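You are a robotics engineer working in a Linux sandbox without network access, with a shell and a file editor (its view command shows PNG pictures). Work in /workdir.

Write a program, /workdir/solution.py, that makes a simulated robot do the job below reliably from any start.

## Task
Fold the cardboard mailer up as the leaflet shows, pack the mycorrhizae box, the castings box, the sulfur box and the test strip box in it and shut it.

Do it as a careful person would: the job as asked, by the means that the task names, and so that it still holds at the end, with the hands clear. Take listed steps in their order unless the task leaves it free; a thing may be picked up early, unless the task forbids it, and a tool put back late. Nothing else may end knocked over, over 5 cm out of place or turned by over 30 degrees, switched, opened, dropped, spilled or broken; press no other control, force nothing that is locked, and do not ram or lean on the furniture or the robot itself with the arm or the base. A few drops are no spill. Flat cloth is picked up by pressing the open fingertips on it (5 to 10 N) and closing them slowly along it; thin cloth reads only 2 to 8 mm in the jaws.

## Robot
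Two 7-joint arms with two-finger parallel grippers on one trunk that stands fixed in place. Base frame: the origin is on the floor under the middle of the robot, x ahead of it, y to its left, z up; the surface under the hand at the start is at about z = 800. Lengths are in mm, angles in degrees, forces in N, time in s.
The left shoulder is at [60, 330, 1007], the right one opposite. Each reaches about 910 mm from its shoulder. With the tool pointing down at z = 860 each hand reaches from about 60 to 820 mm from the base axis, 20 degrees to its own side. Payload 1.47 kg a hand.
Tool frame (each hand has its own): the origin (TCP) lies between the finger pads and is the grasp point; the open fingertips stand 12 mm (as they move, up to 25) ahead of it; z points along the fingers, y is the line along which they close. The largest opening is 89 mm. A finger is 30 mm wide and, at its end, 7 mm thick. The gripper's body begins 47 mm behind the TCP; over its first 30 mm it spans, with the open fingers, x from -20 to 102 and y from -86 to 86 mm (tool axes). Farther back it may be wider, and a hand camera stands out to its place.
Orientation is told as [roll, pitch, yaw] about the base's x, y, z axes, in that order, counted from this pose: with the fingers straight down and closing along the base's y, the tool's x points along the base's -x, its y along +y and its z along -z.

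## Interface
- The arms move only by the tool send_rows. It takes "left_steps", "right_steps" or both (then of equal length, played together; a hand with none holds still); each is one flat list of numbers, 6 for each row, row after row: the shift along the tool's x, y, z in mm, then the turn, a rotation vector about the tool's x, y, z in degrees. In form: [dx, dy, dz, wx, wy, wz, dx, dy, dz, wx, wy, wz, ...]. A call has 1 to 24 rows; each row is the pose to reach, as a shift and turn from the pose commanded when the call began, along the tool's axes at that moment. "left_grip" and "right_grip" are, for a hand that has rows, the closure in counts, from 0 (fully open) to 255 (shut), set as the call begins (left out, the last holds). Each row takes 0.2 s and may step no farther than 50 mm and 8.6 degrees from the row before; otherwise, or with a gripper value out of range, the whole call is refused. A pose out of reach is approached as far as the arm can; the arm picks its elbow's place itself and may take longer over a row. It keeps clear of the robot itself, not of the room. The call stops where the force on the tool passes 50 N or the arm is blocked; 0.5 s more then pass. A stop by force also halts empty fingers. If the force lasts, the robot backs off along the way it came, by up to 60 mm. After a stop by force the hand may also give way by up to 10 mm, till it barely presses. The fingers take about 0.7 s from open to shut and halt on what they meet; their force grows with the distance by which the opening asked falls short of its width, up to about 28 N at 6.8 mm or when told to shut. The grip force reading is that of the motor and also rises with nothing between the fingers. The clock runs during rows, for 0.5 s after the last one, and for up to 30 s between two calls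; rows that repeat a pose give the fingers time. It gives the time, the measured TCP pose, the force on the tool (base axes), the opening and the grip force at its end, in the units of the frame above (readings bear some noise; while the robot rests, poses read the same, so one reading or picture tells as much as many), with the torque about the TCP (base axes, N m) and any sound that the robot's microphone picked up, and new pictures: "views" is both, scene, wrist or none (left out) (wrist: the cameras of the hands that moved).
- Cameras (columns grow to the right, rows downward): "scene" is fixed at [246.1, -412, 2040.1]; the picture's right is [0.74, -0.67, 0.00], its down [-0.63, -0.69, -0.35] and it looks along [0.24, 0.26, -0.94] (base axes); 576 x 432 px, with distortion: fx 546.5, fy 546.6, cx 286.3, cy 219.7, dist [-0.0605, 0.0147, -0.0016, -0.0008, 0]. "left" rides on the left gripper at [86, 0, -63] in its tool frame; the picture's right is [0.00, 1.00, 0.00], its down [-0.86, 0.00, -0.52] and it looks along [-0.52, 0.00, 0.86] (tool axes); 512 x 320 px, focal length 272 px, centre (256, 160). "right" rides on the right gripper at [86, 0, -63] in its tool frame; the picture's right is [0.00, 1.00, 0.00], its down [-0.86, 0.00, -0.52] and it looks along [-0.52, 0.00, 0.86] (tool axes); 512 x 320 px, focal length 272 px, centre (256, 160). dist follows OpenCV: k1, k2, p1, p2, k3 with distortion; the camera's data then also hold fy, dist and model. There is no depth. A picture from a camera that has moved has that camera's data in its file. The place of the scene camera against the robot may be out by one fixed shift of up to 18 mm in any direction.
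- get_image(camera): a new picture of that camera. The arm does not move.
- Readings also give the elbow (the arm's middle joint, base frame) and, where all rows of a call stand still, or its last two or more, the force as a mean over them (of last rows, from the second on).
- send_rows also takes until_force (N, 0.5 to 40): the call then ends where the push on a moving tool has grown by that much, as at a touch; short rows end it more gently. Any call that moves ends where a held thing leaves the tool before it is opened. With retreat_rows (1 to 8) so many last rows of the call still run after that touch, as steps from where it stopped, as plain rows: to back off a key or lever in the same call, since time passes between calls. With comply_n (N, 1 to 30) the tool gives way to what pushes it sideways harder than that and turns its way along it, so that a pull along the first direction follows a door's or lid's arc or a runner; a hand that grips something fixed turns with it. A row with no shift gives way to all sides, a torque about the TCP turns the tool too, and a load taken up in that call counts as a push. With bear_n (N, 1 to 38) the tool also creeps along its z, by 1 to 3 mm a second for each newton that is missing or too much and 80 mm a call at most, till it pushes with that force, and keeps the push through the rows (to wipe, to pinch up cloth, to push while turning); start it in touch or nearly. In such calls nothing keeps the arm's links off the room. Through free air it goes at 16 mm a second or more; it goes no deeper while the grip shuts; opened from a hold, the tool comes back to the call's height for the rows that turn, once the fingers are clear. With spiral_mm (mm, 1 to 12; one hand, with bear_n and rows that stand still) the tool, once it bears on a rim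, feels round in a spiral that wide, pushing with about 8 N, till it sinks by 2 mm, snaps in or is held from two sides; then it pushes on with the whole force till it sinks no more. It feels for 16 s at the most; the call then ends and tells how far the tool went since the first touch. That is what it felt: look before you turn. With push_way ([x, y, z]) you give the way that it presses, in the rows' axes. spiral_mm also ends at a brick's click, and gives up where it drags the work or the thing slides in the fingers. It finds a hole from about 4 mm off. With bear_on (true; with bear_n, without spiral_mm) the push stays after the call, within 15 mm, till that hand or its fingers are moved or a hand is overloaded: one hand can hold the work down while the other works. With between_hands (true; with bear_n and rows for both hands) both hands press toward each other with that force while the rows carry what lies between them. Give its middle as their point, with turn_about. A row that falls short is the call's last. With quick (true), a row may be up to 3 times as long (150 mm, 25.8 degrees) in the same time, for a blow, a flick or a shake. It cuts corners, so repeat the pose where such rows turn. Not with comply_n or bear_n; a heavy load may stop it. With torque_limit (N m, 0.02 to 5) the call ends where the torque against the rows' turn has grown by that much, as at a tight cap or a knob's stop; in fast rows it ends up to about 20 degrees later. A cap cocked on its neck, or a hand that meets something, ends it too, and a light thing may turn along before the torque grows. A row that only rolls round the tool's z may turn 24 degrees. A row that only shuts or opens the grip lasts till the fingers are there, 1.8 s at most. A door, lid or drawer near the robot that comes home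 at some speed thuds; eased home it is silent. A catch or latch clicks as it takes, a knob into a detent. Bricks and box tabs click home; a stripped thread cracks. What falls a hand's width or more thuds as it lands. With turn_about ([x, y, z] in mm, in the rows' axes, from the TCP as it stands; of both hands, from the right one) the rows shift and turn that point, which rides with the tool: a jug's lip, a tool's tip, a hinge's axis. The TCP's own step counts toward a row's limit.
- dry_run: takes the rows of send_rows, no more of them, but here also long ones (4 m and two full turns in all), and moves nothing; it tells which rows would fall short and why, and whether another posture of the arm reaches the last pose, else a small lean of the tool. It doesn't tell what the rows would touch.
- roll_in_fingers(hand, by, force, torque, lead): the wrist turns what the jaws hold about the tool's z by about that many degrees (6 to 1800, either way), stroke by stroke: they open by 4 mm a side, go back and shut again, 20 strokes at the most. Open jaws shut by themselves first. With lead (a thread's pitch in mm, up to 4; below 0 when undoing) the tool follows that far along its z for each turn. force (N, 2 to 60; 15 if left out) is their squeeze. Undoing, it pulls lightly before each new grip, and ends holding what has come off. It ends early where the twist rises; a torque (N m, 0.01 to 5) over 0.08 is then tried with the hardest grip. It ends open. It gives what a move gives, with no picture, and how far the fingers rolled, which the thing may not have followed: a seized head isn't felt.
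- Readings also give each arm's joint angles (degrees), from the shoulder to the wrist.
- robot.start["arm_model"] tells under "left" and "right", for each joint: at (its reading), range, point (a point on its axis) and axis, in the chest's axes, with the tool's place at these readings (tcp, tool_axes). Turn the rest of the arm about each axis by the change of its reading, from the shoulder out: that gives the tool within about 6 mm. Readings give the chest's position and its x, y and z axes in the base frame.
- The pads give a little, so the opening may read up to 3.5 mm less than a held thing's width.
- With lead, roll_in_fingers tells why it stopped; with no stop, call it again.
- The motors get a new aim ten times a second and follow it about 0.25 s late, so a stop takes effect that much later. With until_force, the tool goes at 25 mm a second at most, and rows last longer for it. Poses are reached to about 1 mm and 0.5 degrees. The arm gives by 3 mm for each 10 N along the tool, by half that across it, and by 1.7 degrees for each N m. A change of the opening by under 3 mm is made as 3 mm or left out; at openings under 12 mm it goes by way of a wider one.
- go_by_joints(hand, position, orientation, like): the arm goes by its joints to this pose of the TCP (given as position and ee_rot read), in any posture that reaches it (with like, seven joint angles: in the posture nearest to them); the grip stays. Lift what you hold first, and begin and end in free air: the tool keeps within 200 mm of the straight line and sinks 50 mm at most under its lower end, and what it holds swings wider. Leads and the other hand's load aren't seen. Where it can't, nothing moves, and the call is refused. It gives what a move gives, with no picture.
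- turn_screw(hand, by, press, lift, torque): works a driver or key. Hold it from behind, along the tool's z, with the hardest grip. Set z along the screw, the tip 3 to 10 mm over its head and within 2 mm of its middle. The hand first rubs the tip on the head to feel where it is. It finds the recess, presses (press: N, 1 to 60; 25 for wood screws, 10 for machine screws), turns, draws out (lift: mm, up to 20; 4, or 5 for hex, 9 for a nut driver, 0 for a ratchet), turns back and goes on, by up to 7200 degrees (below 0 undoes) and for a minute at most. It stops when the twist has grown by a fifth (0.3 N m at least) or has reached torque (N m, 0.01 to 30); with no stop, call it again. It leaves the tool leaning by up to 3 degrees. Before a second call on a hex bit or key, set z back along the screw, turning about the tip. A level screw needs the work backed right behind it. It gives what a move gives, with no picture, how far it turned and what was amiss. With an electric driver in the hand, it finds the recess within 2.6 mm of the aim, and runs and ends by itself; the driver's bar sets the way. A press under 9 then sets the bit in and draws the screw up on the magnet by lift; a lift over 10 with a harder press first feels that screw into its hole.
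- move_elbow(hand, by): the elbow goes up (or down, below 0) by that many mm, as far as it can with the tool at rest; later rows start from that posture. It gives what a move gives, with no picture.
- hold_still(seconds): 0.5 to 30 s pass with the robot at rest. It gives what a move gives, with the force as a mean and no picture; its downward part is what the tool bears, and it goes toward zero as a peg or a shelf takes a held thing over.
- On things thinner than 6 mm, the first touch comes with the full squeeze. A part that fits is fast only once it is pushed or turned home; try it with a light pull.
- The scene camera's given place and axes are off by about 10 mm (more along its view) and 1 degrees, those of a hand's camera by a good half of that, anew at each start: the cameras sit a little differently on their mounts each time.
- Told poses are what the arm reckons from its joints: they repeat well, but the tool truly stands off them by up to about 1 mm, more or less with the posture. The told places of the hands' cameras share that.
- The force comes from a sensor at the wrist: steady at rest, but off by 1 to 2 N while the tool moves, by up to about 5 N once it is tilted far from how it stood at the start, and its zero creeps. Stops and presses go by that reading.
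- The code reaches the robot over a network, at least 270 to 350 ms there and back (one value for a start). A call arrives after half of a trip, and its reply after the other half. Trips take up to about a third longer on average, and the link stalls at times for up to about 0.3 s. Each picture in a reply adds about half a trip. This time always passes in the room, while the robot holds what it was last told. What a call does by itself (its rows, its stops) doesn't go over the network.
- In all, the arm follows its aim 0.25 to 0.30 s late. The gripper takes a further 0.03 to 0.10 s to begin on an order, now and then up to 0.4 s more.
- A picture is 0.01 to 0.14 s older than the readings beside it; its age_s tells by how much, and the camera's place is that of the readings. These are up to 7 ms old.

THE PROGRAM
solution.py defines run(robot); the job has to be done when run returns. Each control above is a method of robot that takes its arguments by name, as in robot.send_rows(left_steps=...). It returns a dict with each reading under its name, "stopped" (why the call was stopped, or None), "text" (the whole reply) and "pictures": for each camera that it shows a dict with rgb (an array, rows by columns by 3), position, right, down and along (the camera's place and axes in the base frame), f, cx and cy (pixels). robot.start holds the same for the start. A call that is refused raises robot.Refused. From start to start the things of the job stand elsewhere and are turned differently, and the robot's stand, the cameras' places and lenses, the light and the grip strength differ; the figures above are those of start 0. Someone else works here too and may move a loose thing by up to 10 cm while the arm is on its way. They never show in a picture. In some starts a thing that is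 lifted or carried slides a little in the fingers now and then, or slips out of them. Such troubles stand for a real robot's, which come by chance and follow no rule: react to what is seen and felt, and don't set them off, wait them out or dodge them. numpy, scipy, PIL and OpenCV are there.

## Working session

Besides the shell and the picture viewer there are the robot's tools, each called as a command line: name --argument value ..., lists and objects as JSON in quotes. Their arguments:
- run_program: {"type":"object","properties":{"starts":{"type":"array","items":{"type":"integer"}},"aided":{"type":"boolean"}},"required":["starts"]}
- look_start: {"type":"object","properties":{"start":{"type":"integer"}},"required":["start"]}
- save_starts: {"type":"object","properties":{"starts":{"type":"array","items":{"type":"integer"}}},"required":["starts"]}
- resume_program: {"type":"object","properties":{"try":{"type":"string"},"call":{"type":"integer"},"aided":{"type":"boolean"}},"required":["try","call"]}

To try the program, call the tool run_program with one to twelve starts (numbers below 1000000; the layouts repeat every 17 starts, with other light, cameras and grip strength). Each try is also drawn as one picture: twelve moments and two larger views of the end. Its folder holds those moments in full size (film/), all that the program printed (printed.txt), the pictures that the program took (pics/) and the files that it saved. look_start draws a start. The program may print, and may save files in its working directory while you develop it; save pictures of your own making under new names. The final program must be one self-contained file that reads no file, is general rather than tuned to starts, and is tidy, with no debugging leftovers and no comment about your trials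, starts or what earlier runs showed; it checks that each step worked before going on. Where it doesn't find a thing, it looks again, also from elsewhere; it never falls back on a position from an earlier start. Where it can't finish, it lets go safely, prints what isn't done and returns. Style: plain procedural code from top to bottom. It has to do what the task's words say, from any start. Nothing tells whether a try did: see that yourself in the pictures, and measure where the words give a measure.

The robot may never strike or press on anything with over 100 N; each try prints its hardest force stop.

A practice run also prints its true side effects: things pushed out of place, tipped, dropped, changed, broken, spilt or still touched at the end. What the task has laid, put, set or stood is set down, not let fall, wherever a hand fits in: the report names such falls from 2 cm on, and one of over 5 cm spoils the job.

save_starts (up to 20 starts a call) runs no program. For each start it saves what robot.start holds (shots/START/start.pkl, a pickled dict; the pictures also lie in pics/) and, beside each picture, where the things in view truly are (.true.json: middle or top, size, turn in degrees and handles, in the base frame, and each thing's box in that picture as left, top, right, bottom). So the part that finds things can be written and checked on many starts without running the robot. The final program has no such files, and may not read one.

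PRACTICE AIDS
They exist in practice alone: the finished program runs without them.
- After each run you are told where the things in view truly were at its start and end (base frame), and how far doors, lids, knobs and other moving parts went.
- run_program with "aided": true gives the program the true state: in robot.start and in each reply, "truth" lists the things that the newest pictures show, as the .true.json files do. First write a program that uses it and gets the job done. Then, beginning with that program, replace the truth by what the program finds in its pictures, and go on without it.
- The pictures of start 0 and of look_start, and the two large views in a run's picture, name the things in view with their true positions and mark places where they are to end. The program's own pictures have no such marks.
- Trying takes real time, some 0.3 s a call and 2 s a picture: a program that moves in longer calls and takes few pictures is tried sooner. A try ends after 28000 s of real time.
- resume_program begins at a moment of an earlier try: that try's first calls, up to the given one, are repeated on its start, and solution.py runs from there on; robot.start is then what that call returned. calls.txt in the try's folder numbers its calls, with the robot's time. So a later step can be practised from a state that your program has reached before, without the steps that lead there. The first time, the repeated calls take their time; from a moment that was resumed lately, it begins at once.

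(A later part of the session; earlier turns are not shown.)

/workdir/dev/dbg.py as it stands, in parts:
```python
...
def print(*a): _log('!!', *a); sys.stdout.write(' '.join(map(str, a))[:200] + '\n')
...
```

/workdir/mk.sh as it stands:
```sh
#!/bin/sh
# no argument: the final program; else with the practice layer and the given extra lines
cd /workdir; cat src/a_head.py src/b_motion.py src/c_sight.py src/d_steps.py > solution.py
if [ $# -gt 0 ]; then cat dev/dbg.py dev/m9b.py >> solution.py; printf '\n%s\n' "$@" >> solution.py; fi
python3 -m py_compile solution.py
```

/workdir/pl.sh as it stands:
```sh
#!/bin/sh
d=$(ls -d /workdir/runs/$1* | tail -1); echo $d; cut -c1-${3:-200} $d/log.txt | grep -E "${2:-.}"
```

View /workdir/v/inside.png

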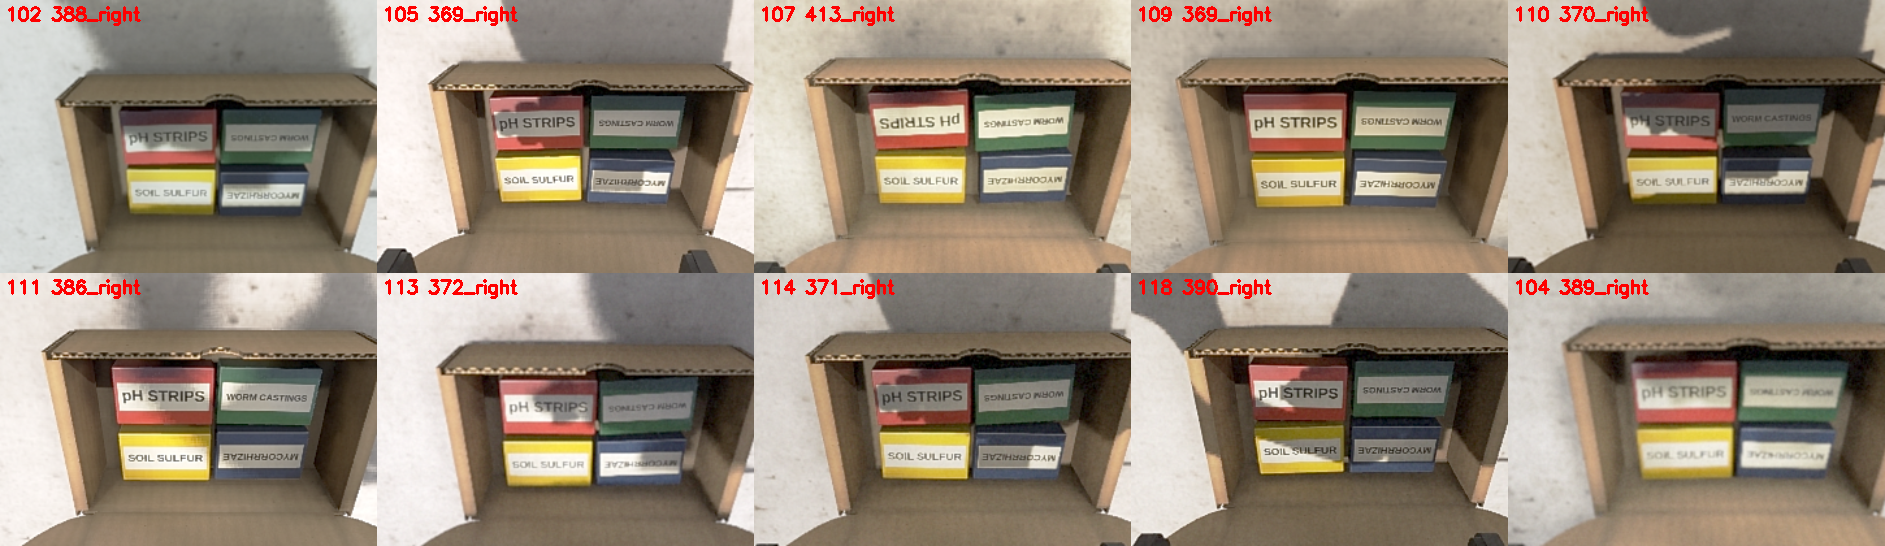

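View /workdir/runs/080_start113/film.png

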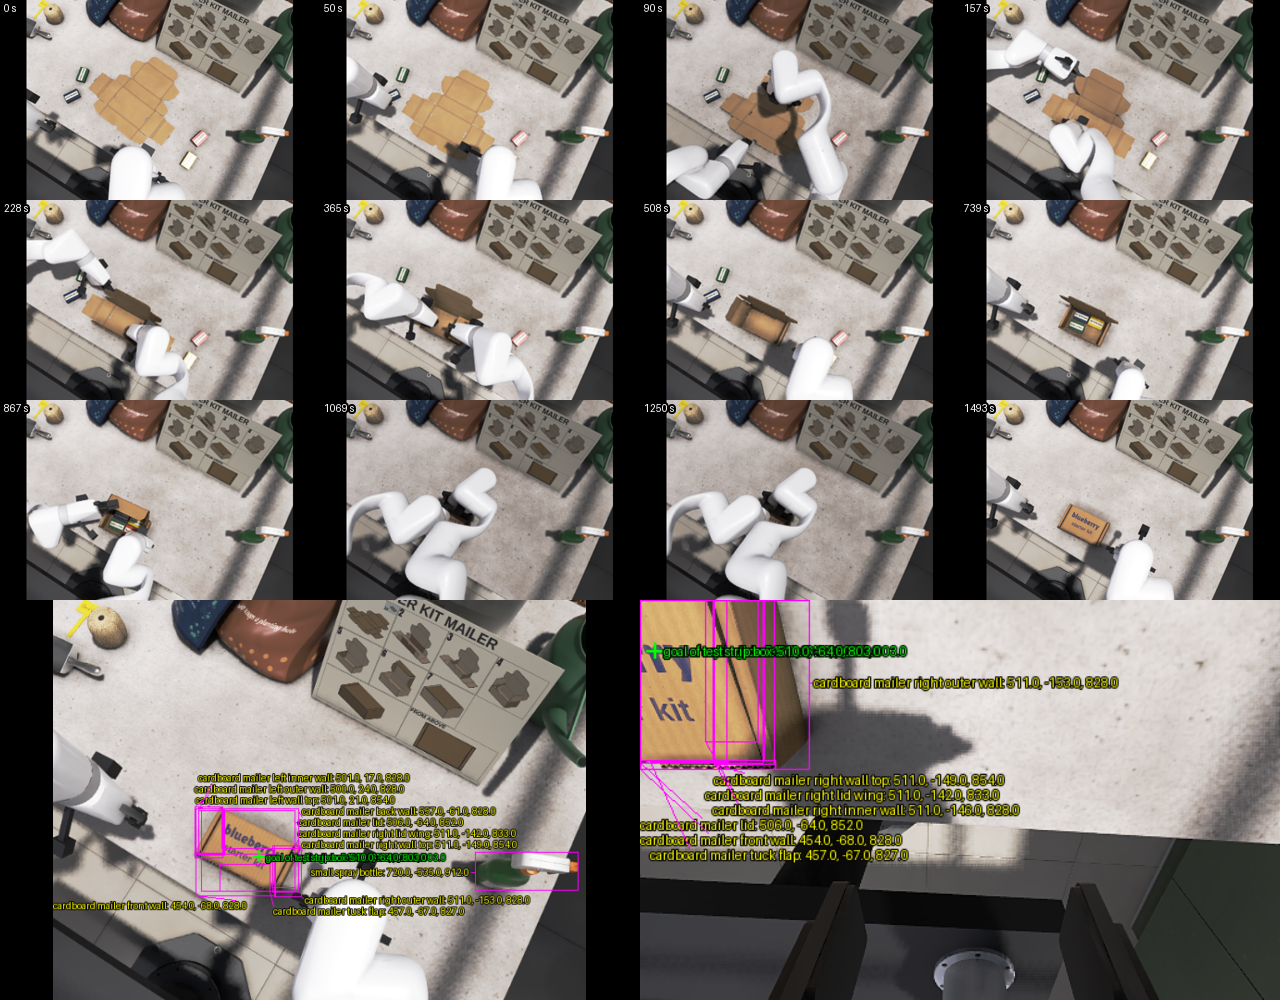

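```bash
cd /workdir && ./mk.sh '_HELP = False' && python3 dev/mock.py && sed -n 385,412p runs/080_start113/calls.txt | tr '\n' ';'
```

```text
!! The mailer is folded, packed and shut.
The mailer is folded, packed and shut.
calls 376 t 990 {'the hand finds nothing to press on': 10}
385 909.7 s send_rows;386 911.4 s send_rows;387 914.0 s send_rows;388 917.5 s send_rows;389 919.0 s send_rows;390 920.8 s send_rows;391 922.0 s send_rows;392 923.2 s send_rows;393 924.5 s send_rows;394 925.7 s send_rows;395 926.9 s send_rows;396 928.1 s send_rows;397 929.4 s send_rows;398 930.6 s send_rows;399 931.8 s send_rows;400 933.1 s send_rows;401 934.3 s send_rows;402 935.5 s send_rows;403 936.7 s send_rows;404 938.0 s send_rows;405 939.2 s send_rows;406 940.4 s send_rows;407 941.7 s send_rows;408 942.9 s send_rows;409 944.1 s send_rows;410 945.3 s send_rows;411 946.5 s send_rows;412 947.8 s send_rows;
```

run_program --starts '[113,104,107]' --aided true

```text
start 113: the program ran to its end; ended at 1001 s after 419 calls; force stops 0; side effects: none; picture: runs/081_start113/film.png
truly, at the start (base frame, mm): cardboard mailer middle [587.0, -41.0, 801.0], turned -98.0 degrees; mycorrhizae box middle [503.0, 198.0, 810.0], turned -31.0 degrees; cardboard mailer inside top [591.0, -42.0, 803.0], turned -98.0 degrees; castings box middle [605.0, 214.0, 810.0], turned 14.0 degrees; sulfur box middle [516.0, -356.0, 810.0], turned -5.0 degrees; test strip box middle [616.0, -354.0, 810.0], turned -19.0 degrees; cardboard mailer right front ear middle [496.0, -137.0, 801.0], turned to -0.0 degrees (shut 90.0, open 0.0); cardboard mailer right inner wall middle [563.0, -214.0, 801.0], turned to -0.0 degrees (shut 90.0, open 0.0); cardboard mailer right wall top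 middle [567.0, -185.0, 801.0], turned to -0.0 degrees (shut 90.0, open 0.0); cardboard mailer right outer wall middle [571.0, -155.0, 801.0], turned to -0.0 degrees (shut 90.0, open 0.0); cardboard mailer front wall middle [510.0, -31.0, 801.0], turned to 0.0 degrees (shut 90.0, open 0.0); cardboard mailer left front ear middle [526.0, 75.0, 801.0], turned to -0.0 degrees (shut 90.0, open 0.0); cardboard mailer right back ear middle [648.0, -158.0, 801.0], turned to 0.0 degrees (shut 90.0, open 0.0); cardboard mailer left outer wall middle [603.0, 73.0, 801.0], turned to -0.0 degrees (shut 90.0, open 0.0); cardboard mailer left wall top middle [607.0, 102.0, 801.0], turned to -0.0 degrees (shut 90.0, open 0.0); cardboard mailer left inner wall middle [611.0, 131.0, 801.0], turned to -0.0 degrees (shut 90.0, open 0.0)
truly, at the end (base frame, mm): cardboard mailer inside top [516.0, -74.0, 803.0], turned -86.0 degrees; cardboard mailer left wall top middle [507.0, 10.0, 854.0], turned to 93.8 degrees (shut 90.0, open 0.0); cardboard mailer right wall top middle [518.0, -160.0, 854.0], turned to 93.4 degrees (shut 90.0, open 0.0); cardboard mailer left outer wall middle [506.0, 14.0, 828.0], turned to 89.5 degrees (shut 90.0, open 0.0); cardboard mailer right outer wall middle [519.0, -163.0, 828.0], turned to 89.5 degrees (shut 90.0, open 0.0); cardboard mailer left lid wing middle [508.0, 3.0, 833.0], turned to 88.8 degrees (shut 90.0, open 0.0); cardboard mailer left inner wall middle [507.0, 6.0, 828.0], turned to 85.4 degrees (shut 90.0, open 0.0); cardboard mailer right lid wing middle [518.0, -152.0, 833.0], turned to 88.8 degrees (shut 90.0, open 0.0); cardboard mailer right inner wall middle [518.0, -156.0, 828.0], turned to 85.8 degrees (shut 90.0, open 0.0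); cardboard mailer lid middle [513.0, -75.0, 852.0], turned to 91.3 degrees (shut 90.0, open 0.0); cardboard mailer front wall middle [461.0, -78.0, 828.0], turned to 89.1 degrees (shut 90.0, open 0.0); cardboard mailer tuck flap middle [464.0, -78.0, 827.0], turned to 88.2 degrees (shut 90.0, open 0.0); cardboard mailer back wall middle [563.0, -71.0, 828.0], turned to 91.3 degrees (shut 90.0, open 0.0); small spray bottle middle [720.0, -535.0, 912.0], turned 110.0 degrees
truly, parts that move: cardboard mailer right front ear turns from 90 (shut) to 0 (open) degrees: -0 at the start, -7.2 to 150.1 on the way, 89.4 at the end; cardboard mailer right inner wall turns from 90 (shut) to 0 (open) degrees: -0 at the start, -0 to 109.1 on the way, 85.8 at the end; cardboard mailer right wall top turns from 90 (shut) to 0 (open) degrees: -0 at the start, -0.2 to 98.2 on the way, 93.4 at the end; cardboard mailer right outer wall turns from 90 (shut) to 0 (open) degrees: -0 at the start, -0.1 to 91.1 on the way, 89.5 at the end; cardboard mailer front wall turns from 90 (shut) to 0 (open) degrees: 0 at the start, 0 to 138.1 on the way, 89.1 at the end; cardboard mailer left front ear turns from 90 (shut) to 0 (open) degrees: -0 at the start, -7.2 to 147.9 on the way, 89.4 at the end; cardboard mailer right back ear turns from 90 (shut) to 0 (open) degrees: 0 at the start, -10.4 to 144.2 on the way, 89.4 at the end; cardboard mailer left outer wall turns from 90 (shut) to 0 (open) degrees: -0 at the start, -0.1 to 90.5 on the way, 89.5 at the end
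Could not pack the mycorrhizae box: the jaws shut on nothing
The mailer is folded, packed and shut.

start 104: the program ran to its end; ended at 951 s after 396 calls; force stops 0; side effects: none; picture: runs/081_start104/film.png
truly, at the start (base frame, mm): cardboard mailer middle [546.0, 9.0, 801.0], turned -79.0 degrees; mycorrhizae box middle [476.0, 249.0, 810.0], turned 28.0 degrees; cardboard mailer inside top [549.0, 9.0, 803.0], turned -79.0 degrees; castings box middle [573.0, 253.0, 810.0], turned -11.0 degrees; sulfur box middle [465.0, -295.0, 810.0], turned 12.0 degrees; test strip box middle [589.0, -315.0, 810.0], turned -2.0 degrees; cardboard mailer right front ear middle [491.0, -112.0, 801.0], turned to -0.0 degrees (shut 90.0, open 0.0); cardboard mailer right inner wall middle [580.0, -162.0, 801.0], turned to -0.0 degrees (shut 90.0, open 0.0); cardboard mailer right wall top middle [574.0, -134.0, 801.0], turned to -0.0 degrees (shut 90.0, open 0.0); cardboard mailer right outer wall middle [568.0, -104.0, 801.0], turned to -0.0 degrees (shut 90.0, open 0.0); cardboard mailer front wall middle [469.0, -7.0, 801.0], turned to 0.0 degrees (shut 90.0, open 0.0); cardboard mailer left front ear middle [449.0, 99.0, 801.0], turned to -0.0 degrees (shut 90.0, open 0.0); cardboard mailer left inner wall middle [511.0, 179.0, 801.0], turned to -0.0 degrees (shut 90.0, open 0.0); cardboard mailer left wall top middle [517.0, 151.0, 801.0], turned to -0.0 degrees (shut 90.0, open 0.0); cardboard mailer left outer wall middle [523.0, 121.0, 801.0], turned to -0.0 degrees (shut 90.0, open 0.0); cardboard mailer right back ear middle [642.0, -82.0, 801.0], turned to 0.0 degrees (shut 90.0, open 0.0)
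truly, at the end (base frame, mm): cardboard mailer inside top [523.0, -10.0, 803.0], turned -86.0 degrees; cardboard mailer left wall top middle [514.0, 75.0, 854.0], turned to 93.4 degrees (shut 90.0, open 0.0); cardboard mailer right wall top middle [525.0, -95.0, 854.0], turned to 93.5 degrees (shut 90.0, open 0.0); cardboard mailer left outer wall middle [514.0, 78.0, 828.0], turned to 89.5 degrees (shut 90.0, open 0.0); cardboard mailer right outer wall middle [525.0, -99.0, 828.0], turned to 89.5 degrees (shut 90.0, open 0.0); cardboard mailer left lid wing middle [515.0, 67.0, 833.0], turned to 88.8 degrees (shut 90.0, open 0.0); cardboard mailer right lid wing middle [525.0, -87.0, 833.0], turned to 88.8 degrees (shut 90.0, open 0.0); cardboard mailer left inner wall middle [514.0, 71.0, 828.0], turned to 85.8 degrees (shut 90.0, open 0.0); cardboard mailer right inner wall middle [525.0, -92.0, 828.0], turned to 85.7 degrees (shut 90.0, open 0.0); cardboard mailer lid middle [520.0, -10.0, 852.0], turned to 91.4 degrees (shut 90.0, open 0.0); cardboard mailer front wall middle [468.0, -14.0, 828.0], turned to 89.2 degrees (shut 90.0, open 0.0); cardboard mailer tuck flap middle [471.0, -13.0, 827.0], turned to 88.1 degrees (shut 90.0, open 0.0); cardboard mailer back wall middle [570.0, -7.0, 828.0], turned to 91.2 degrees (shut 90.0, open 0.0); small spray bottle middle [670.0, -485.0, 912.0], turned 110.0 degrees; ball of twine middle [720.0, 518.0, 835.0], turned -90.0 degrees
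truly, parts that move: cardboard mailer right front ear turns from 90 (shut) to 0 (open) degrees: -0 at the start, -3.1 to 151.9 on the way, 89.4 at the end; cardboard mailer right inner wall turns from 90 (shut) to 0 (open) degrees: -0 at the start, -0 to 100.4 on the way, 85.7 at the end; cardboard mailer right wall top turns from 90 (shut) to 0 (open) degrees: -0 at the start, -0.2 to 98.5 on the way, 93.5 at the end; cardboard mailer right outer wall turns from 90 (shut) to 0 (open) degrees: -0 at the start, -0.1 to 91.7 on the way, 89.5 at the end; cardboard mailer front wall turns from 90 (shut) to 0 (open) degrees: 0 at the start, 0 to 136.1 on the way, 89.2 at the end; cardboard mailer left front ear turns from 90 (shut) to 0 (open) degrees: -0 at the start, -3.1 to 149.6 on the way, 89.4 at the end; cardboard mailer left inner wall turns from 90 (shut) to 0 (open) degrees: -0 at the start, -0 to 104.4 on the way, 85.8 at the end; cardboard mailer left wall top turns from 90 (shut) to 0 (open) degrees: -0 at the start, -0 to 96.5 on the way, 93.4 at the end
The mailer is folded, packed and shut.

start 107: the program ran to its end; ended at 983 s after 402 calls; force stops 0; side effects: none; picture: runs/081_start107/film.png
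truly, at the start (base frame, mm): cardboard mailer middle [585.0, 53.0, 801.0], turned -88.0 degrees; mycorrhizae box middle [493.0, 274.0, 810.0], turned 24.0 degrees; cardboard mailer inside top [589.0, 53.0, 803.0], turned -88.0 degrees; castings box middle [615.0, 317.0, 810.0], turned 0.0 degrees; sulfur box middle [520.0, -252.0, 810.0], turned -1.0 degrees; test strip box middle [649.0, -208.0, 810.0], turned -5.0 degrees; cardboard mailer right front ear middle [511.0, -57.0, 801.0], turned to -0.0 degrees (shut 90.0, open 0.0); cardboard mailer left front ear middle [505.0, 158.0, 801.0], turned to -0.0 degrees (shut 90.0, open 0.0); cardboard mailer right inner wall middle [590.0, -121.0, 801.0], turned to -0.0 degrees (shut 90.0, open 0.0); cardboard mailer right wall top middle [589.0, -92.0, 801.0], turned to -0.0 degrees (shut 90.0, open 0.0); cardboard mailer right outer wall middle [588.0, -62.0, 801.0], turned to -0.0 degrees (shut 90.0, open 0.0); cardboard mailer front wall middle [507.0, 51.0, 801.0], turned to 0.0 degrees (shut 90.0, open 0.0); cardboard mailer left wall top middle [580.0, 198.0, 801.0], turned to -0.0 degrees (shut 90.0, open 0.0); cardboard mailer left inner wall middle [580.0, 227.0, 801.0], turned to -0.0 degrees (shut 90.0, open 0.0); cardboard mailer left outer wall middle [581.0, 168.0, 801.0], turned to -0.0 degrees (shut 90.0, open 0.0)
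truly, at the end (base frame, mm): mycorrhizae box middle [537.0, 70.0, 813.0], turned -88.0 degrees; cardboard mailer inside top [516.0, 35.0, 803.0], turned -84.0 degrees; castings box middle [492.0, 67.0, 813.0], turned -85.0 degrees; sulfur box middle [542.0, 3.0, 813.0], turned 95.0 degrees; test strip box middle [497.0, 0.0, 813.0], turned 95.0 degrees; cardboard mailer left wall top middle [503.0, 120.0, 854.0], turned to 93.5 degrees (shut 90.0, open 0.0); cardboard mailer right wall top middle [522.0, -50.0, 854.0], turned to 92.9 degrees (shut 90.0, open 0.0); cardboard mailer left outer wall middle [502.0, 123.0, 828.0], turned to 89.5 degrees (shut 90.0, open 0.0); cardboard mailer right outer wall middle [522.0, -53.0, 828.0], turned to 89.5 degrees (shut 90.0, open 0.0); cardboard mailer left lid wing middle [504.0, 112.0, 833.0], turned to 88.8 degrees (shut 90.0, open 0.0); cardboard mailer right lid wing middle [521.0, -42.0, 833.0], turned to 88.8 degrees (shut 90.0, open 0.0); cardboard mailer left inner wall middle [503.0, 116.0, 828.0], turned to 85.7 degrees (shut 90.0, open 0.0); cardboard mailer right inner wall middle [521.0, -46.0, 828.0], turned to 86.3 degrees (shut 90.0, open 0.0); cardboard mailer lid middle [513.0, 35.0, 852.0], turned to 91.5 degrees (shut 90.0, open 0.0); cardboard mailer front wall middle [461.0, 29.0, 828.0], turned to 89.3 degrees (shut 90.0, open 0.0); cardboard mailer tuck flap middle [464.0, 30.0, 827.0], turned to 88.0 degrees (shut 90.0, open 0.0)
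truly, parts that move: cardboard mailer right front ear turns from 90 (shut) to 0 (open) degrees: -0 at the start, -5 to 149.3 on the way, 89.4 at the end; cardboard mailer left front ear turns from 90 (shut) to 0 (open) degrees: -0 at the start, -5 to 150.7 on the way, 89.4 at the end; cardboard mailer right inner wall turns from 90 (shut) to 0 (open) degrees: -0 at the start, -0 to 101.7 on the way, 86.3 at the end; cardboard mailer right wall top turns from 90 (shut) to 0 (open) degrees: -0 at the start, -0.2 to 98.2 on the way, 92.9 at the end; cardboard mailer right outer wall turns from 90 (shut) to 0 (open) degrees: -0 at the start, -0.1 to 91.1 on the way, 89.5 at the end; cardboard mailer front wall turns from 90 (shut) to 0 (open) degrees: 0 at the start, 0 to 137 on the way, 89.3 at the end; cardboard mailer left wall top turns from 90 (shut) to 0 (open) degrees: -0 at the start, -0 to 98.1 on the way, 93.5 at the end; cardboard mailer left inner wall turns from 90 (shut) to 0 (open) degrees: -0 at the start, -0 to 100.4 on the way, 85.7 at the end
The mailer is folded, packed and shut.
```

```bash
cd /workdir && cat > solution.py <<'E'
def run(robot):
    print(robot.start['text'])
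    print(robot.start['stopped'])
E
./pl.sh 081_start113 'shut_lid' 200
```

```text
/workdir/runs/081_start113
401 shut_lid:1050 R(105,-189,116) w72
403 shut_lid:1054 L(57,-0.1,206) w46
404 shut_lid:1055 L(57,-0.1,183) w46
405 shut_lid:1056 L(-25,0.2,114) F(0.4,0.1,2.9) w46 B=92 LID=41 TUCK=67 lwg=87 rwg=87
406 shut_lid:1057 R(74,1.2,26) w72
407 shut_lid:1058 R(68,0.3,27) w72
408 shut_lid:1062 L(-19,-0.6,83) F(-3.6,0.9,3.7) w46 LID=55 TUCK=107
409 shut_lid:1062 L(-26,0.1,66) F(-1.5,1.0,4.8) w46 LID=68 TUCK=104 lwg=88 rwg=88
410 shut_lid:1062 L(-34,0.3,73) F(1.0,0.3,3.1) w70
411 shut_lid:1064 L(-37,-0.4,53) F(-0.4,2.1,5.2) w70 LID=91 TUCK=88
412 shut_lid:1065 L(-65,0.7,66) w69
413 shut_lid:1066 L(-67,0.5,52) F(-0.9,0.3,2.2) w69
414 shut_lid:1067 L(-50,210,174) w69
415 shut_lid:1068 R(-51,-209,177) w72
```

```bash
cd /workdir && cat solution.py && ls && ls dev && wc -l dev/final_v2.py && ls -d tries/* 2>/dev/null | tail -20
```

```text
def run(robot):
    print(robot.start['text'])
    print(robot.start['stopped'])
__pycache__
dev
mk.sh
pics
pl.sh
runs
shots
solution.py
src
start0
v
base.py
boxeval.py
c1.py
c2.py
clear.py
dbg.py
e1.py
e2.py
e3.py
ed.py
exp.py
f1.py
f2.py
f3.py
f4.py
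final_v1.py
final_v2.py
geo_fit.py
gm.py
k1.py
k2.py
lg.py
m9.py
m9b.py
mock.py
model.py
mont.py
prim.py
r1.py
reach.py
rect.py
t1.py
top.py
true_poses.npy
v1.py
v2.py
v3.py
v4.py
v5.py
vt.py
1122 dev/final_v2.py
```

resume_program --try "080_start113" --call 392

```text
start 113: the program ran to its end; ended at 923 s after 0 calls; force stops 0; side effects: kit box back is still touched; kit box lid is still touched; kit box flap is still touched; picture: runs/082_start113/film.png
truly, at the start (base frame, mm): cardboard mailer middle [587.0, -41.0, 801.0], turned -98.0 degrees; mycorrhizae box middle [503.0, 198.0, 810.0], turned -31.0 degrees; cardboard mailer inside top [591.0, -42.0, 803.0], turned -98.0 degrees; castings box middle [605.0, 214.0, 810.0], turned 14.0 degrees; sulfur box middle [516.0, -356.0, 810.0], turned -5.0 degrees; test strip box middle [616.0, -354.0, 810.0], turned -19.0 degrees; cardboard mailer right front ear middle [496.0, -137.0, 801.0], turned to -0.0 degrees (shut 90.0, open 0.0); cardboard mailer right inner wall middle [563.0, -214.0, 801.0], turned to -0.0 degrees (shut 90.0, open 0.0); cardboard mailer right wall top middle [567.0, -185.0, 801.0], turned to -0.0 degrees (shut 90.0, open 0.0); cardboard mailer right outer wall middle [571.0, -155.0, 801.0], turned to -0.0 degrees (shut 90.0, open 0.0); cardboard mailer front wall middle [510.0, -31.0, 801.0], turned to 0.0 degrees (shut 90.0, open 0.0); cardboard mailer left front ear middle [526.0, 75.0, 801.0], turned to -0.0 degrees (shut 90.0, open 0.0); cardboard mailer right back ear middle [648.0, -158.0, 801.0], turned to 0.0 degrees (shut 90.0, open 0.0); cardboard mailer left outer wall middle [603.0, 73.0, 801.0], turned to -0.0 degrees (shut 90.0, open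 0.0); cardboard mailer left wall top middle [607.0, 102.0, 801.0], turned to -0.0 degrees (shut 90.0, open 0.0); cardboard mailer left inner wall middle [611.0, 131.0, 801.0], turned to -0.0 degrees (shut 90.0, open 0.0)
truly, at the end (base frame, mm): cardboard mailer middle [510.0, -66.0, 801.0], turned -85.0 degrees; mycorrhizae box middle [535.0, -32.0, 813.0], turned -82.0 degrees; cardboard mailer inside top [514.0, -66.0, 803.0], turned -85.0 degrees; castings box middle [492.0, -36.0, 813.0], turned -82.0 degrees; test strip box middle [498.0, -100.0, 813.0], turned 95.0 degrees; cardboard mailer tuck flap middle [469.0, -70.0, 913.0], turned to 72.5 degrees (shut 90.0, open 0.0); cardboard mailer back wall middle [561.0, -61.0, 828.0], turned to 91.4 degrees (shut 90.0, open 0.0); cardboard mailer lid middle [524.0, -65.0, 889.0], turned to 44.5 degrees (shut 90.0, open 0.0); cardboard mailer right back ear middle [546.0, -148.0, 826.0], turned to 89.4 degrees (shut 90.0, open 0.0); cardboard mailer left lid wing middle [504.0, 12.0, 876.0], turned to 87.2 degrees (shut 90.0, open 0.0); cardboard mailer left back ear middle [531.0, 21.0, 826.0], turned to 89.4 degrees (shut 90.0, open 0.0); cardboard mailer right inner wall middle [518.0, -147.0, 828.0], turned to 85.7 degrees (shut 90.0, open 0.0); cardboard mailer front wall middle [459.0, -71.0, 828.0], turned to 90.1 degrees (shut 90.0, open 0.0); cardboard mailer right wall top middle [518.0, -151.0, 854.0], turned to 93.5 degrees (shut 90.0, open 0.0); cardboard mailer right outer wall middle [518.0, -154.0, 828.0], turned to 89.5 degrees (shut 90.0, open 0.0); cardboard mailer left inner wall middle [503.0, 15.0, 828.0], turned to 85.4 degrees (shut 90.0, open 0.0)
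truly, parts that move: cardboard mailer right front ear turns from 90 (shut) to 0 (open) degrees: -0 at the start, -6.5 to 150.4 on the way, 89.4 at the end; cardboard mailer right inner wall turns from 90 (shut) to 0 (open) degrees: -0 at the start, -0 to 109.3 on the way, 85.7 at the end; cardboard mailer right wall top turns from 90 (shut) to 0 (open) degrees: -0 at the start, -0.2 to 98.2 on the way, 93.5 at the end; cardboard mailer right outer wall turns from 90 (shut) to 0 (open) degrees: -0 at the start, -0.1 to 91.3 on the way, 89.5 at the end; cardboard mailer front wall turns from 90 (shut) to 0 (open) degrees: 0 at the start, 0 to 137.8 on the way, 90.1 at the end; cardboard mailer left front ear turns from 90 (shut) to 0 (open) degrees: -0 at the start, -6.5 to 147.4 on the way, 89.4 at the end; cardboard mailer right back ear turns from 90 (shut) to 0 (open) degrees: 0 at the start, -9.7 to 142.2 on the way, 89.4 at the end; cardboard mailer left outer wall turns from 90 (shut) to 0 (open) degrees: -0 at the start, -0.1 to 90.5 on the way, 89.5 at the end
t: 922.8
left_position: [486.2, -69.3, 931.6]
left_ee_rot: [3.9, -0.2, 95.2]
left_force: [-1.4, 0.0, 3.2]
left_wrist_torque: [-0.16, 0.04, -0.01]
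left_width: 45.9
left_grip_force: 1.3
left_joint angles: [80.2, 36.1, -51.7, 86.3, 30.9, 75.4, -60.6]
left_elbow: [135.2, 141.0, 1224.9]
left hand out of reach, approached as far as the arm can: row 2 (row 2: the arm would meet the other arm; short by 5.0 mm and 4.0 degrees)
right_position: [585.7, -66.7, 843.8]
right_ee_rot: [-19.8, -18.8, -171.6]
right_force: [-0.4, 0.4, -0.2]
right_wrist_torque: [-0.02, -0.06, 0.0]
right_width: 71.0
right_grip_force: 0.2
right_joint angles: [41.9, 47.7, -36.8, 76.5, 46.9, 86.2, -7.5]
right_elbow: [262.8, -190.0, 1173.0]
left joints allow a turn about the tool's z of: [120.0, 0.0]
chest position: [-0.1, -0.1, 1007.1]
chest axes: [[1.0, 0.0, 0.0001], [0.0, 1.0, 0.0], [-0.0001, 0.0, 1.0]]
None
```

```bash
cd /workdir && ./mk.sh && cmp solution.py dev/final_v2.py && echo same && cat src/a_head.py src/b_motion.py
```

```text
same
"""Folds the cardboard mailer, packs the four boxes in it and shuts it.

Places on the mailer are given as (u, v, z): u from the middle of its floor toward the lid, v to
the left, z up from the table. A side s is 1 for the left hand and -1 for the right one.
"""
import re

import cv2
import numpy as np
from scipy.optimize import least_squares
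from scipy.spatial.transform import Rotation

HAND = {1: 'left', -1: 'right'}
DOWN = np.diag([-1.0, 1.0, -1.0])
TABLE = 800.0

# Jaw opening, the grip counts that give it, and how far the fingertips then stand ahead of the TCP.
OPENINGS = [0, 7.7, 19.2, 37.2, 54.4, 72.4, 89.2]
COUNTS = [255, 230, 200, 150, 100, 50, 0]
REACHES = [25, 25.4, 25.9, 25.0, 22.6, 18.3, 11.5]

# The flat blank. Each panel: the panel it hangs on, a point and the direction of its crease, its outline.
PANELS = {
    'floor': (None, (51.5, 0), (0, 1), [(-51.6, -88.3), (51.5, -88.3), (51.5, 88.3), (-51.6, 88.3)]),
    'front': ('floor', (-51.6, 0), (0, 1), [(-51.6, -85), (-104.7, -85), (-104.7, 85), (-51.6, 85)]),
    'back': ('floor', (51.5, 0), (0, -1), [(51.5, -85), (104.6, -85), (104.6, 85), (51.5, 85)]),
    'lid': ('back', (104.6, 0), (0, -1), [(104.6, -77), (203.8, -77), (203.8, 77), (104.6, 77)]),
    'tuck': ('lid', (203.8, 0), (0, -1), [(203.8, -72), (235, -71.5), (244.5, -66), (250, -55),
                                         (250, 55), (244.5, 66), (235, 71.5), (203.8, 72)]),
}
EAR = [(53.5, 85), (53.5, 127), (57, 131.5), (87.3, 131.5), (101.5, 102), (101.5, 85)]
for part, parent, crease, outline in (
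        ('front ear', 'front', 85, [(-u, v) for u, v in EAR]),
        ('back ear', 'back', 85, EAR),
        ('wing', 'lid', 77, [(105.5, 77), (108, 85.5), (116, 96.7), (130, 109), (148, 119.7), (181, 119.7), (197, 77)]),
        ('wall', 'floor', 88.3, [(-52.7, 88.3), (-52.7, 141.3), (52.7, 141.3), (52.7, 88.3)]),
        ('rim', '{} wall', 141.3, [(-48.8, 141.3), (-48.8, 148), (48.8, 148), (48.8, 141.3)]),
        ('lining', '{} rim', 148, [(-48.8, 148), (-45.2, 198.4), (45.2, 198.4), (48.8, 148)])):
    for sign, word in HAND.items():
        PANELS[f'{word} {part}'] = (parent.format(word), (0, sign * crease), (sign, 0),
                                    [(u, sign * v) for u, v in outline])

# Each box's colour in the plane of log(R/G) and log(G/B): its direction in degrees, the strength at which
# it begins, a gain that evens out the four, and the log brightness under which shade hides that colour.
BOXES = {'mycorrhizae box': (233, 0.05, 2.2, -1.85), 'castings box': (143, 0.03, 1.6, -4),
         'sulfur box': (85, 0.4, 0.9, -4), 'test strip box': (9, 0.1, 0.9, -4)}
BOX_SIZE = np.array([62.0, 38.0, 20.0])

# What is known of the room: the mailer's place, each crease's angle and the box in sight; and of each hand, how its
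# camera is shifted (0 to 2) and turned (3 to 5) on its mount and how it stands off its readings (6 and 7).
KNOWN = dict.fromkeys(['x', 'y', 'yaw', *PANELS], 0.0)
KNOWN.update({(word, k): 0.0 for word in HAND.values() for k in range(8)})
PLACES = {}    # where each box was last seen
AIM = {}       # the pose that each hand was last sent to
LAST = {}      # the newest readings


# ---------------------------------------------------------------- poses

def turn(*vector):
    """Rotation matrix of a rotation vector in degrees."""
    return cv2.Rodrigues(np.radians(np.array(vector, float)))[0]


def sincos(angle):
    return np.sin(np.radians(angle)), np.cos(np.radians(angle))


def reach(width):
    return float(np.interp(width, OPENINGS, REACHES))


def measured(s):
    """The hand's pose, as (position, axes) in the base frame, at the last reading."""
    position = np.array(LAST[HAND[s] + '_position']) + [KNOWN[HAND[s], 6], KNOWN[HAND[s], 7], 0]
    return position, Rotation.from_euler('xyz', LAST[HAND[s] + '_ee_rot'], degrees=True).as_matrix() @ DOWN


def opening(s):
    return LAST[HAND[s] + '_width']


def force_on(s):
    return np.array(LAST[HAND[s] + '_force'])


def to_base(pose):
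    heading = turn(0, 0, KNOWN['yaw'])
    return heading @ pose[0] + [KNOWN['x'], KNOWN['y'], TABLE], heading @ pose[1]


def to_mailer(point):
    return (np.array(point) - [KNOWN['x'], KNOWN['y'], TABLE]) @ turn(0, 0, KNOWN['yaw'])


def from_base(pose):
    return to_mailer(pose[0]), turn(0, 0, -KNOWN['yaw']) @ pose[1]


def present(s):
    """The hand's pose in the mailer's frame."""
    return from_base(measured(s))


def tip(u, v, z, yaw=0, lean_u=0, lean_v=0, point=(0, 0, 25)):
    """The pose that puts a point of the tool at (u, v, z), with the wrist leaning toward +u and +v."""
    slope = np.tan(np.radians([-lean_v, lean_u, 0]))
    size = max(np.linalg.norm(slope), 1e-9)
    axes = turn(*slope / size * np.degrees(np.arctan(size))) @ turn(0, 0, yaw) @ DOWN
    return np.array([u, v, z]) - axes @ point, axes


def shifted(pose, u, v, z):
    return pose[0] + [u, v, z], pose[1]


def turned(pose, centre, *vector):
    return centre + turn(*vector) @ (pose[0] - centre), turn(*vector) @ pose[1]


def onto(pose, point, normal, width=0):
    """Shifts a pose along a plane's normal till the foremost corner of the fingertips lies in that plane."""
    normal = np.array(normal)
    corners = [(x, y * (width / 2 + 7), reach(width)) for x in (-15, 15) for y in (-1, 1)]
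    return pose[0] - normal * np.min((pose[0] + corners @ pose[1].T - point) @ normal), pose[1]


def sunk(s, pose, depth):
    """The aim that presses straight down at a pose: the arm gives more readily away from its shoulder."""
    toward = (to_mailer([60, s * 330, TABLE]) - pose[0]) * [1, 1, 0]
    return pose[0] + depth * (0.42 * toward / np.linalg.norm(toward) - [0, 0, 1]), pose[1]


def standby(s, yaw=0):
    return tip(-50, s * 210, 170, yaw)


# ---------------------------------------------------------------- motion

def require(condition, otherwise):
    if not condition:
        raise RuntimeError(otherwise)


def rows_between(start, end, step, twist):
    vector = np.degrees(Rotation.from_matrix(start[1].T @ end[1]).as_rotvec())
    count = int(np.ceil(max(np.linalg.norm(end[0] - start[0]) / step, np.linalg.norm(vector) / twist, 0.5) - 0.001))
    return [(start[0] + (end[0] - start[0]) * k / count, start[1] @ turn(*vector * k / count)) for k in range(1, count + 1)]


def send(robot, rows, width, guard):
    """Sends rows (poses in the base frame, for one or both hands) and notes where each hand is then aimed."""
    order = dict(guard)
    for s, poses in rows.items():
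        position, axes = AIM[s]
        steps = [[*(pose[0] - position) @ axes, *Rotation.from_matrix(axes.T @ pose[1]).as_rotvec(degrees=True)] for pose in poses]
        order[HAND[s] + '_steps'] = np.round(steps, 3).ravel().tolist()
        if width is not None:
            order[HAND[s] + '_grip'] = int(round(np.interp(width, OPENINGS, COUNTS)))
    LAST.update(robot.send_rows(**order))
    for s in HAND:
        # The aim is taken from the reading unless the hand is being pushed off it; a stop resets both hands.
        aim, force = rows[s][-1] if s in rows else AIM[s], np.linalg.norm(force_on(s))
        pushed = s not in rows or (force > 4 and np.linalg.norm(aim[0] - measured(s)[0]) < 3 + force)
        AIM[s] = aim if pushed and not LAST['stopped'] else measured(s)


def move(robot, ways, width=None, step=40, twist=8, **guard):
    """Leads each hand through its poses, the jaws going to the width first; a guard (until_force) ends it
    at a touch. A hand that is holding the card down keeps its push. Returns what was heard."""
    ways, heard, jolts = {s: [to_base(pose) for pose in way] for s, way in ways.items()}, '', 0
    resting = {s: AIM[s] for s in HAND if s not in ways}
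    for _ in range(60):
        rows = {s: [row for pair in zip([AIM[s]] + way, way) for row in rows_between(*pair, step, twist)]
                for s, way in ways.items()}
        count = max(map(len, rows.values()))
        rows = {s: poses + poses[-1:] * (count - len(poses)) for s, poses in rows.items()}
        send(robot, {s: poses[:24] for s, poses in rows.items()}, width, guard)
        heard += ' '.join(re.findall('heard: (.*)', LAST['text']))
        done, stopped = min(count, 24), LAST['stopped']
        if stopped:
            if 'held thing left' not in stopped:
                if guard:
                    break
                jolts += 1
                require(jolts < 3 and not any(HAND[s] + ' hand' in stopped for s in ways), 'a move was stopped: ' + stopped)
            row = re.search(r'row (\d+)', stopped)
            done = int(row.group(1)) - 1 if row else 0
            for s, aim in resting.items():
                if np.linalg.norm(aim[0] - AIM[s][0]) > 4:
                    go(robot, s, [from_base(aim)], step=5)
        elif short := re.search(r'out of reach.*?row (\d+).*?short by ([\d.]+)', LAST['text']):
            done = int(short.group(1))
            require(done < count or float(short.group(2)) < 15, 'a place is out of reach')
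        if done == count:
            break
        ways = {s: poses[done:] for s, poses in rows.items()}
    return heard


def go(robot, s, way, width=None, **pace):
    return move(robot, {s: way}, width, **pace)


def wait(robot, seconds):
    LAST.update(robot.hold_still(seconds=seconds))


def arm_points(robot, s, joints):
    """The tool's position and axes and the joints' places at these joint angles, in the base frame."""
    model = robot.start['arm_model'][HAND[s]]
    axes, origin, points = np.array(robot.start['chest axes']).T, np.array(robot.start['chest position']), []
    for axis, point, angle in zip(np.array(model['axis']), np.array(model['point']), joints - model['at']):
        points.append(axes @ point + origin)
        axes = axes @ turn(*axis * angle)
        origin = points[-1] - axes @ point
    return axes @ model['tcp'] + origin, axes @ np.array(model['tool_axes']).T, points


def posture(robot, s, position, axes, slanted):
    """Joint angles for a pose, with the elbow out to its own side, clear of the other arm."""
    now, elbow_out = np.array(LAST[HAND[s] + '_joint angles']), 140 if slanted else 110
    bearing = np.degrees(np.arctan2(330 - s * position[1], position[0] - 60))
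    roll = (bearing + s * Rotation.from_matrix(axes @ DOWN).as_euler('xyz', degrees=True)[2] + 25) % 360 - 195
    low, high = np.array([[-165, -110, -165, 3, -165, -90, -168], [165, 112, 165, 175, 165, 172, 168]])

    def misfit(joints, guess):
        tool, tool_axes, points = arm_points(robot, s, joints)
        outward = np.cross([0, 0, s], points[4] - points[0])
        elbow = (points[3] - points[0]) @ outward / np.linalg.norm(outward)
        return np.r_[tool - position, 200 * cv2.Rodrigues(tool_axes.T @ axes)[0].ravel(),
                     0.03 * (elbow - elbow_out), 0.003 * (joints - guess)]

    choices = []
    for shoulder in ([bearing - 70, 30, 70], [bearing + 60, -25, -60]):
        guess = np.clip(shoulder + ([135, -105, 40, 110] if slanted else [115, -20, 75, roll]), low + 1, high - 1)
        found = least_squares(misfit, guess, bounds=(low, high), args=(guess,))
        strain = np.abs(found.x - now)[:3].sum() + 4 * max(0, np.abs(found.x[[0, 2]]).max() - 125)
        choices.append((100 * np.linalg.norm(found.fun[:7]) + strain, found.x.tolist()))
    return min(choices)[1]


def swing(robot, s, pose, slanted=False):
    """Goes through free air to a pose, in a good posture."""
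    position, axes = to_base(pose)
    try:
        LAST.update(robot.go_by_joints(
            hand=HAND[s], position=position.tolist(), like=posture(robot, s, position, axes, slanted),
            orientation=Rotation.from_matrix(axes @ DOWN).as_euler('xyz', degrees=True).tolist()))
        AIM[s] = measured(s)
    except robot.Refused:
        go(robot, s, [standby(s, s * 135), pose])


def lift(robot, s, distance=130):
    """Draws the hand back along its fingers."""
    position, axes = present(s)
    go(robot, s, [(position - axes[:, 2] * back, axes) for back in (0, 15, distance)], step=30)


def bear_down(robot, s, pose):
    """Presses down at a pose with about 20 N."""
    depth = 13
    go(robot, s, [pose, sunk(s, pose, depth)], step=5)
    for _ in range(3):
        missing = 20 - force_on(s)[2]
        if abs(missing) > 4:
            depth += np.clip(missing / 2, -7, 7)
            go(robot, s, [sunk(s, pose, depth)], step=4)
    require(force_on(s)[2] > 12, 'the hand finds nothing to press on')


def catch_edge(robot, s, beside, against):
    """Sets a fingertip on the table beside an edge of the card and pushes it hard against that edge."""
    for _ in range(3):
        go(robot, s, [shifted(beside, 0, 0, 8)])
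        free = force_on(s)
        for depth in (0.5, 1.5, 2.5, 3.5, 5):
            go(robot, s, [shifted(beside, 0, 0, -depth)], step=3)
            if force_on(s)[2] - free[2] > 1.5:
                break
        go(robot, s, [shifted(against, 0, 0, 0.5 - depth)], step=3)
        if np.linalg.norm((force_on(s) - free)[:2]) > 5:
            return
        go(robot, s, [shifted(against, 0, 0, 8)])
    raise RuntimeError("the fingertip gets no hold on the card's edge")


def hold(robot, s, u, v, yaw, lean_u, lean_v, width, above=15):
    """Holds the card down on the table with the fingertips."""
    pose = tip(u, v, above, yaw, lean_u, lean_v, (0, 0, reach(width)))
    go(robot, s, [pose], width, step=25)
    bear_down(robot, s, onto(pose, (0, 0, 2), (0, 0, 1), width))
```

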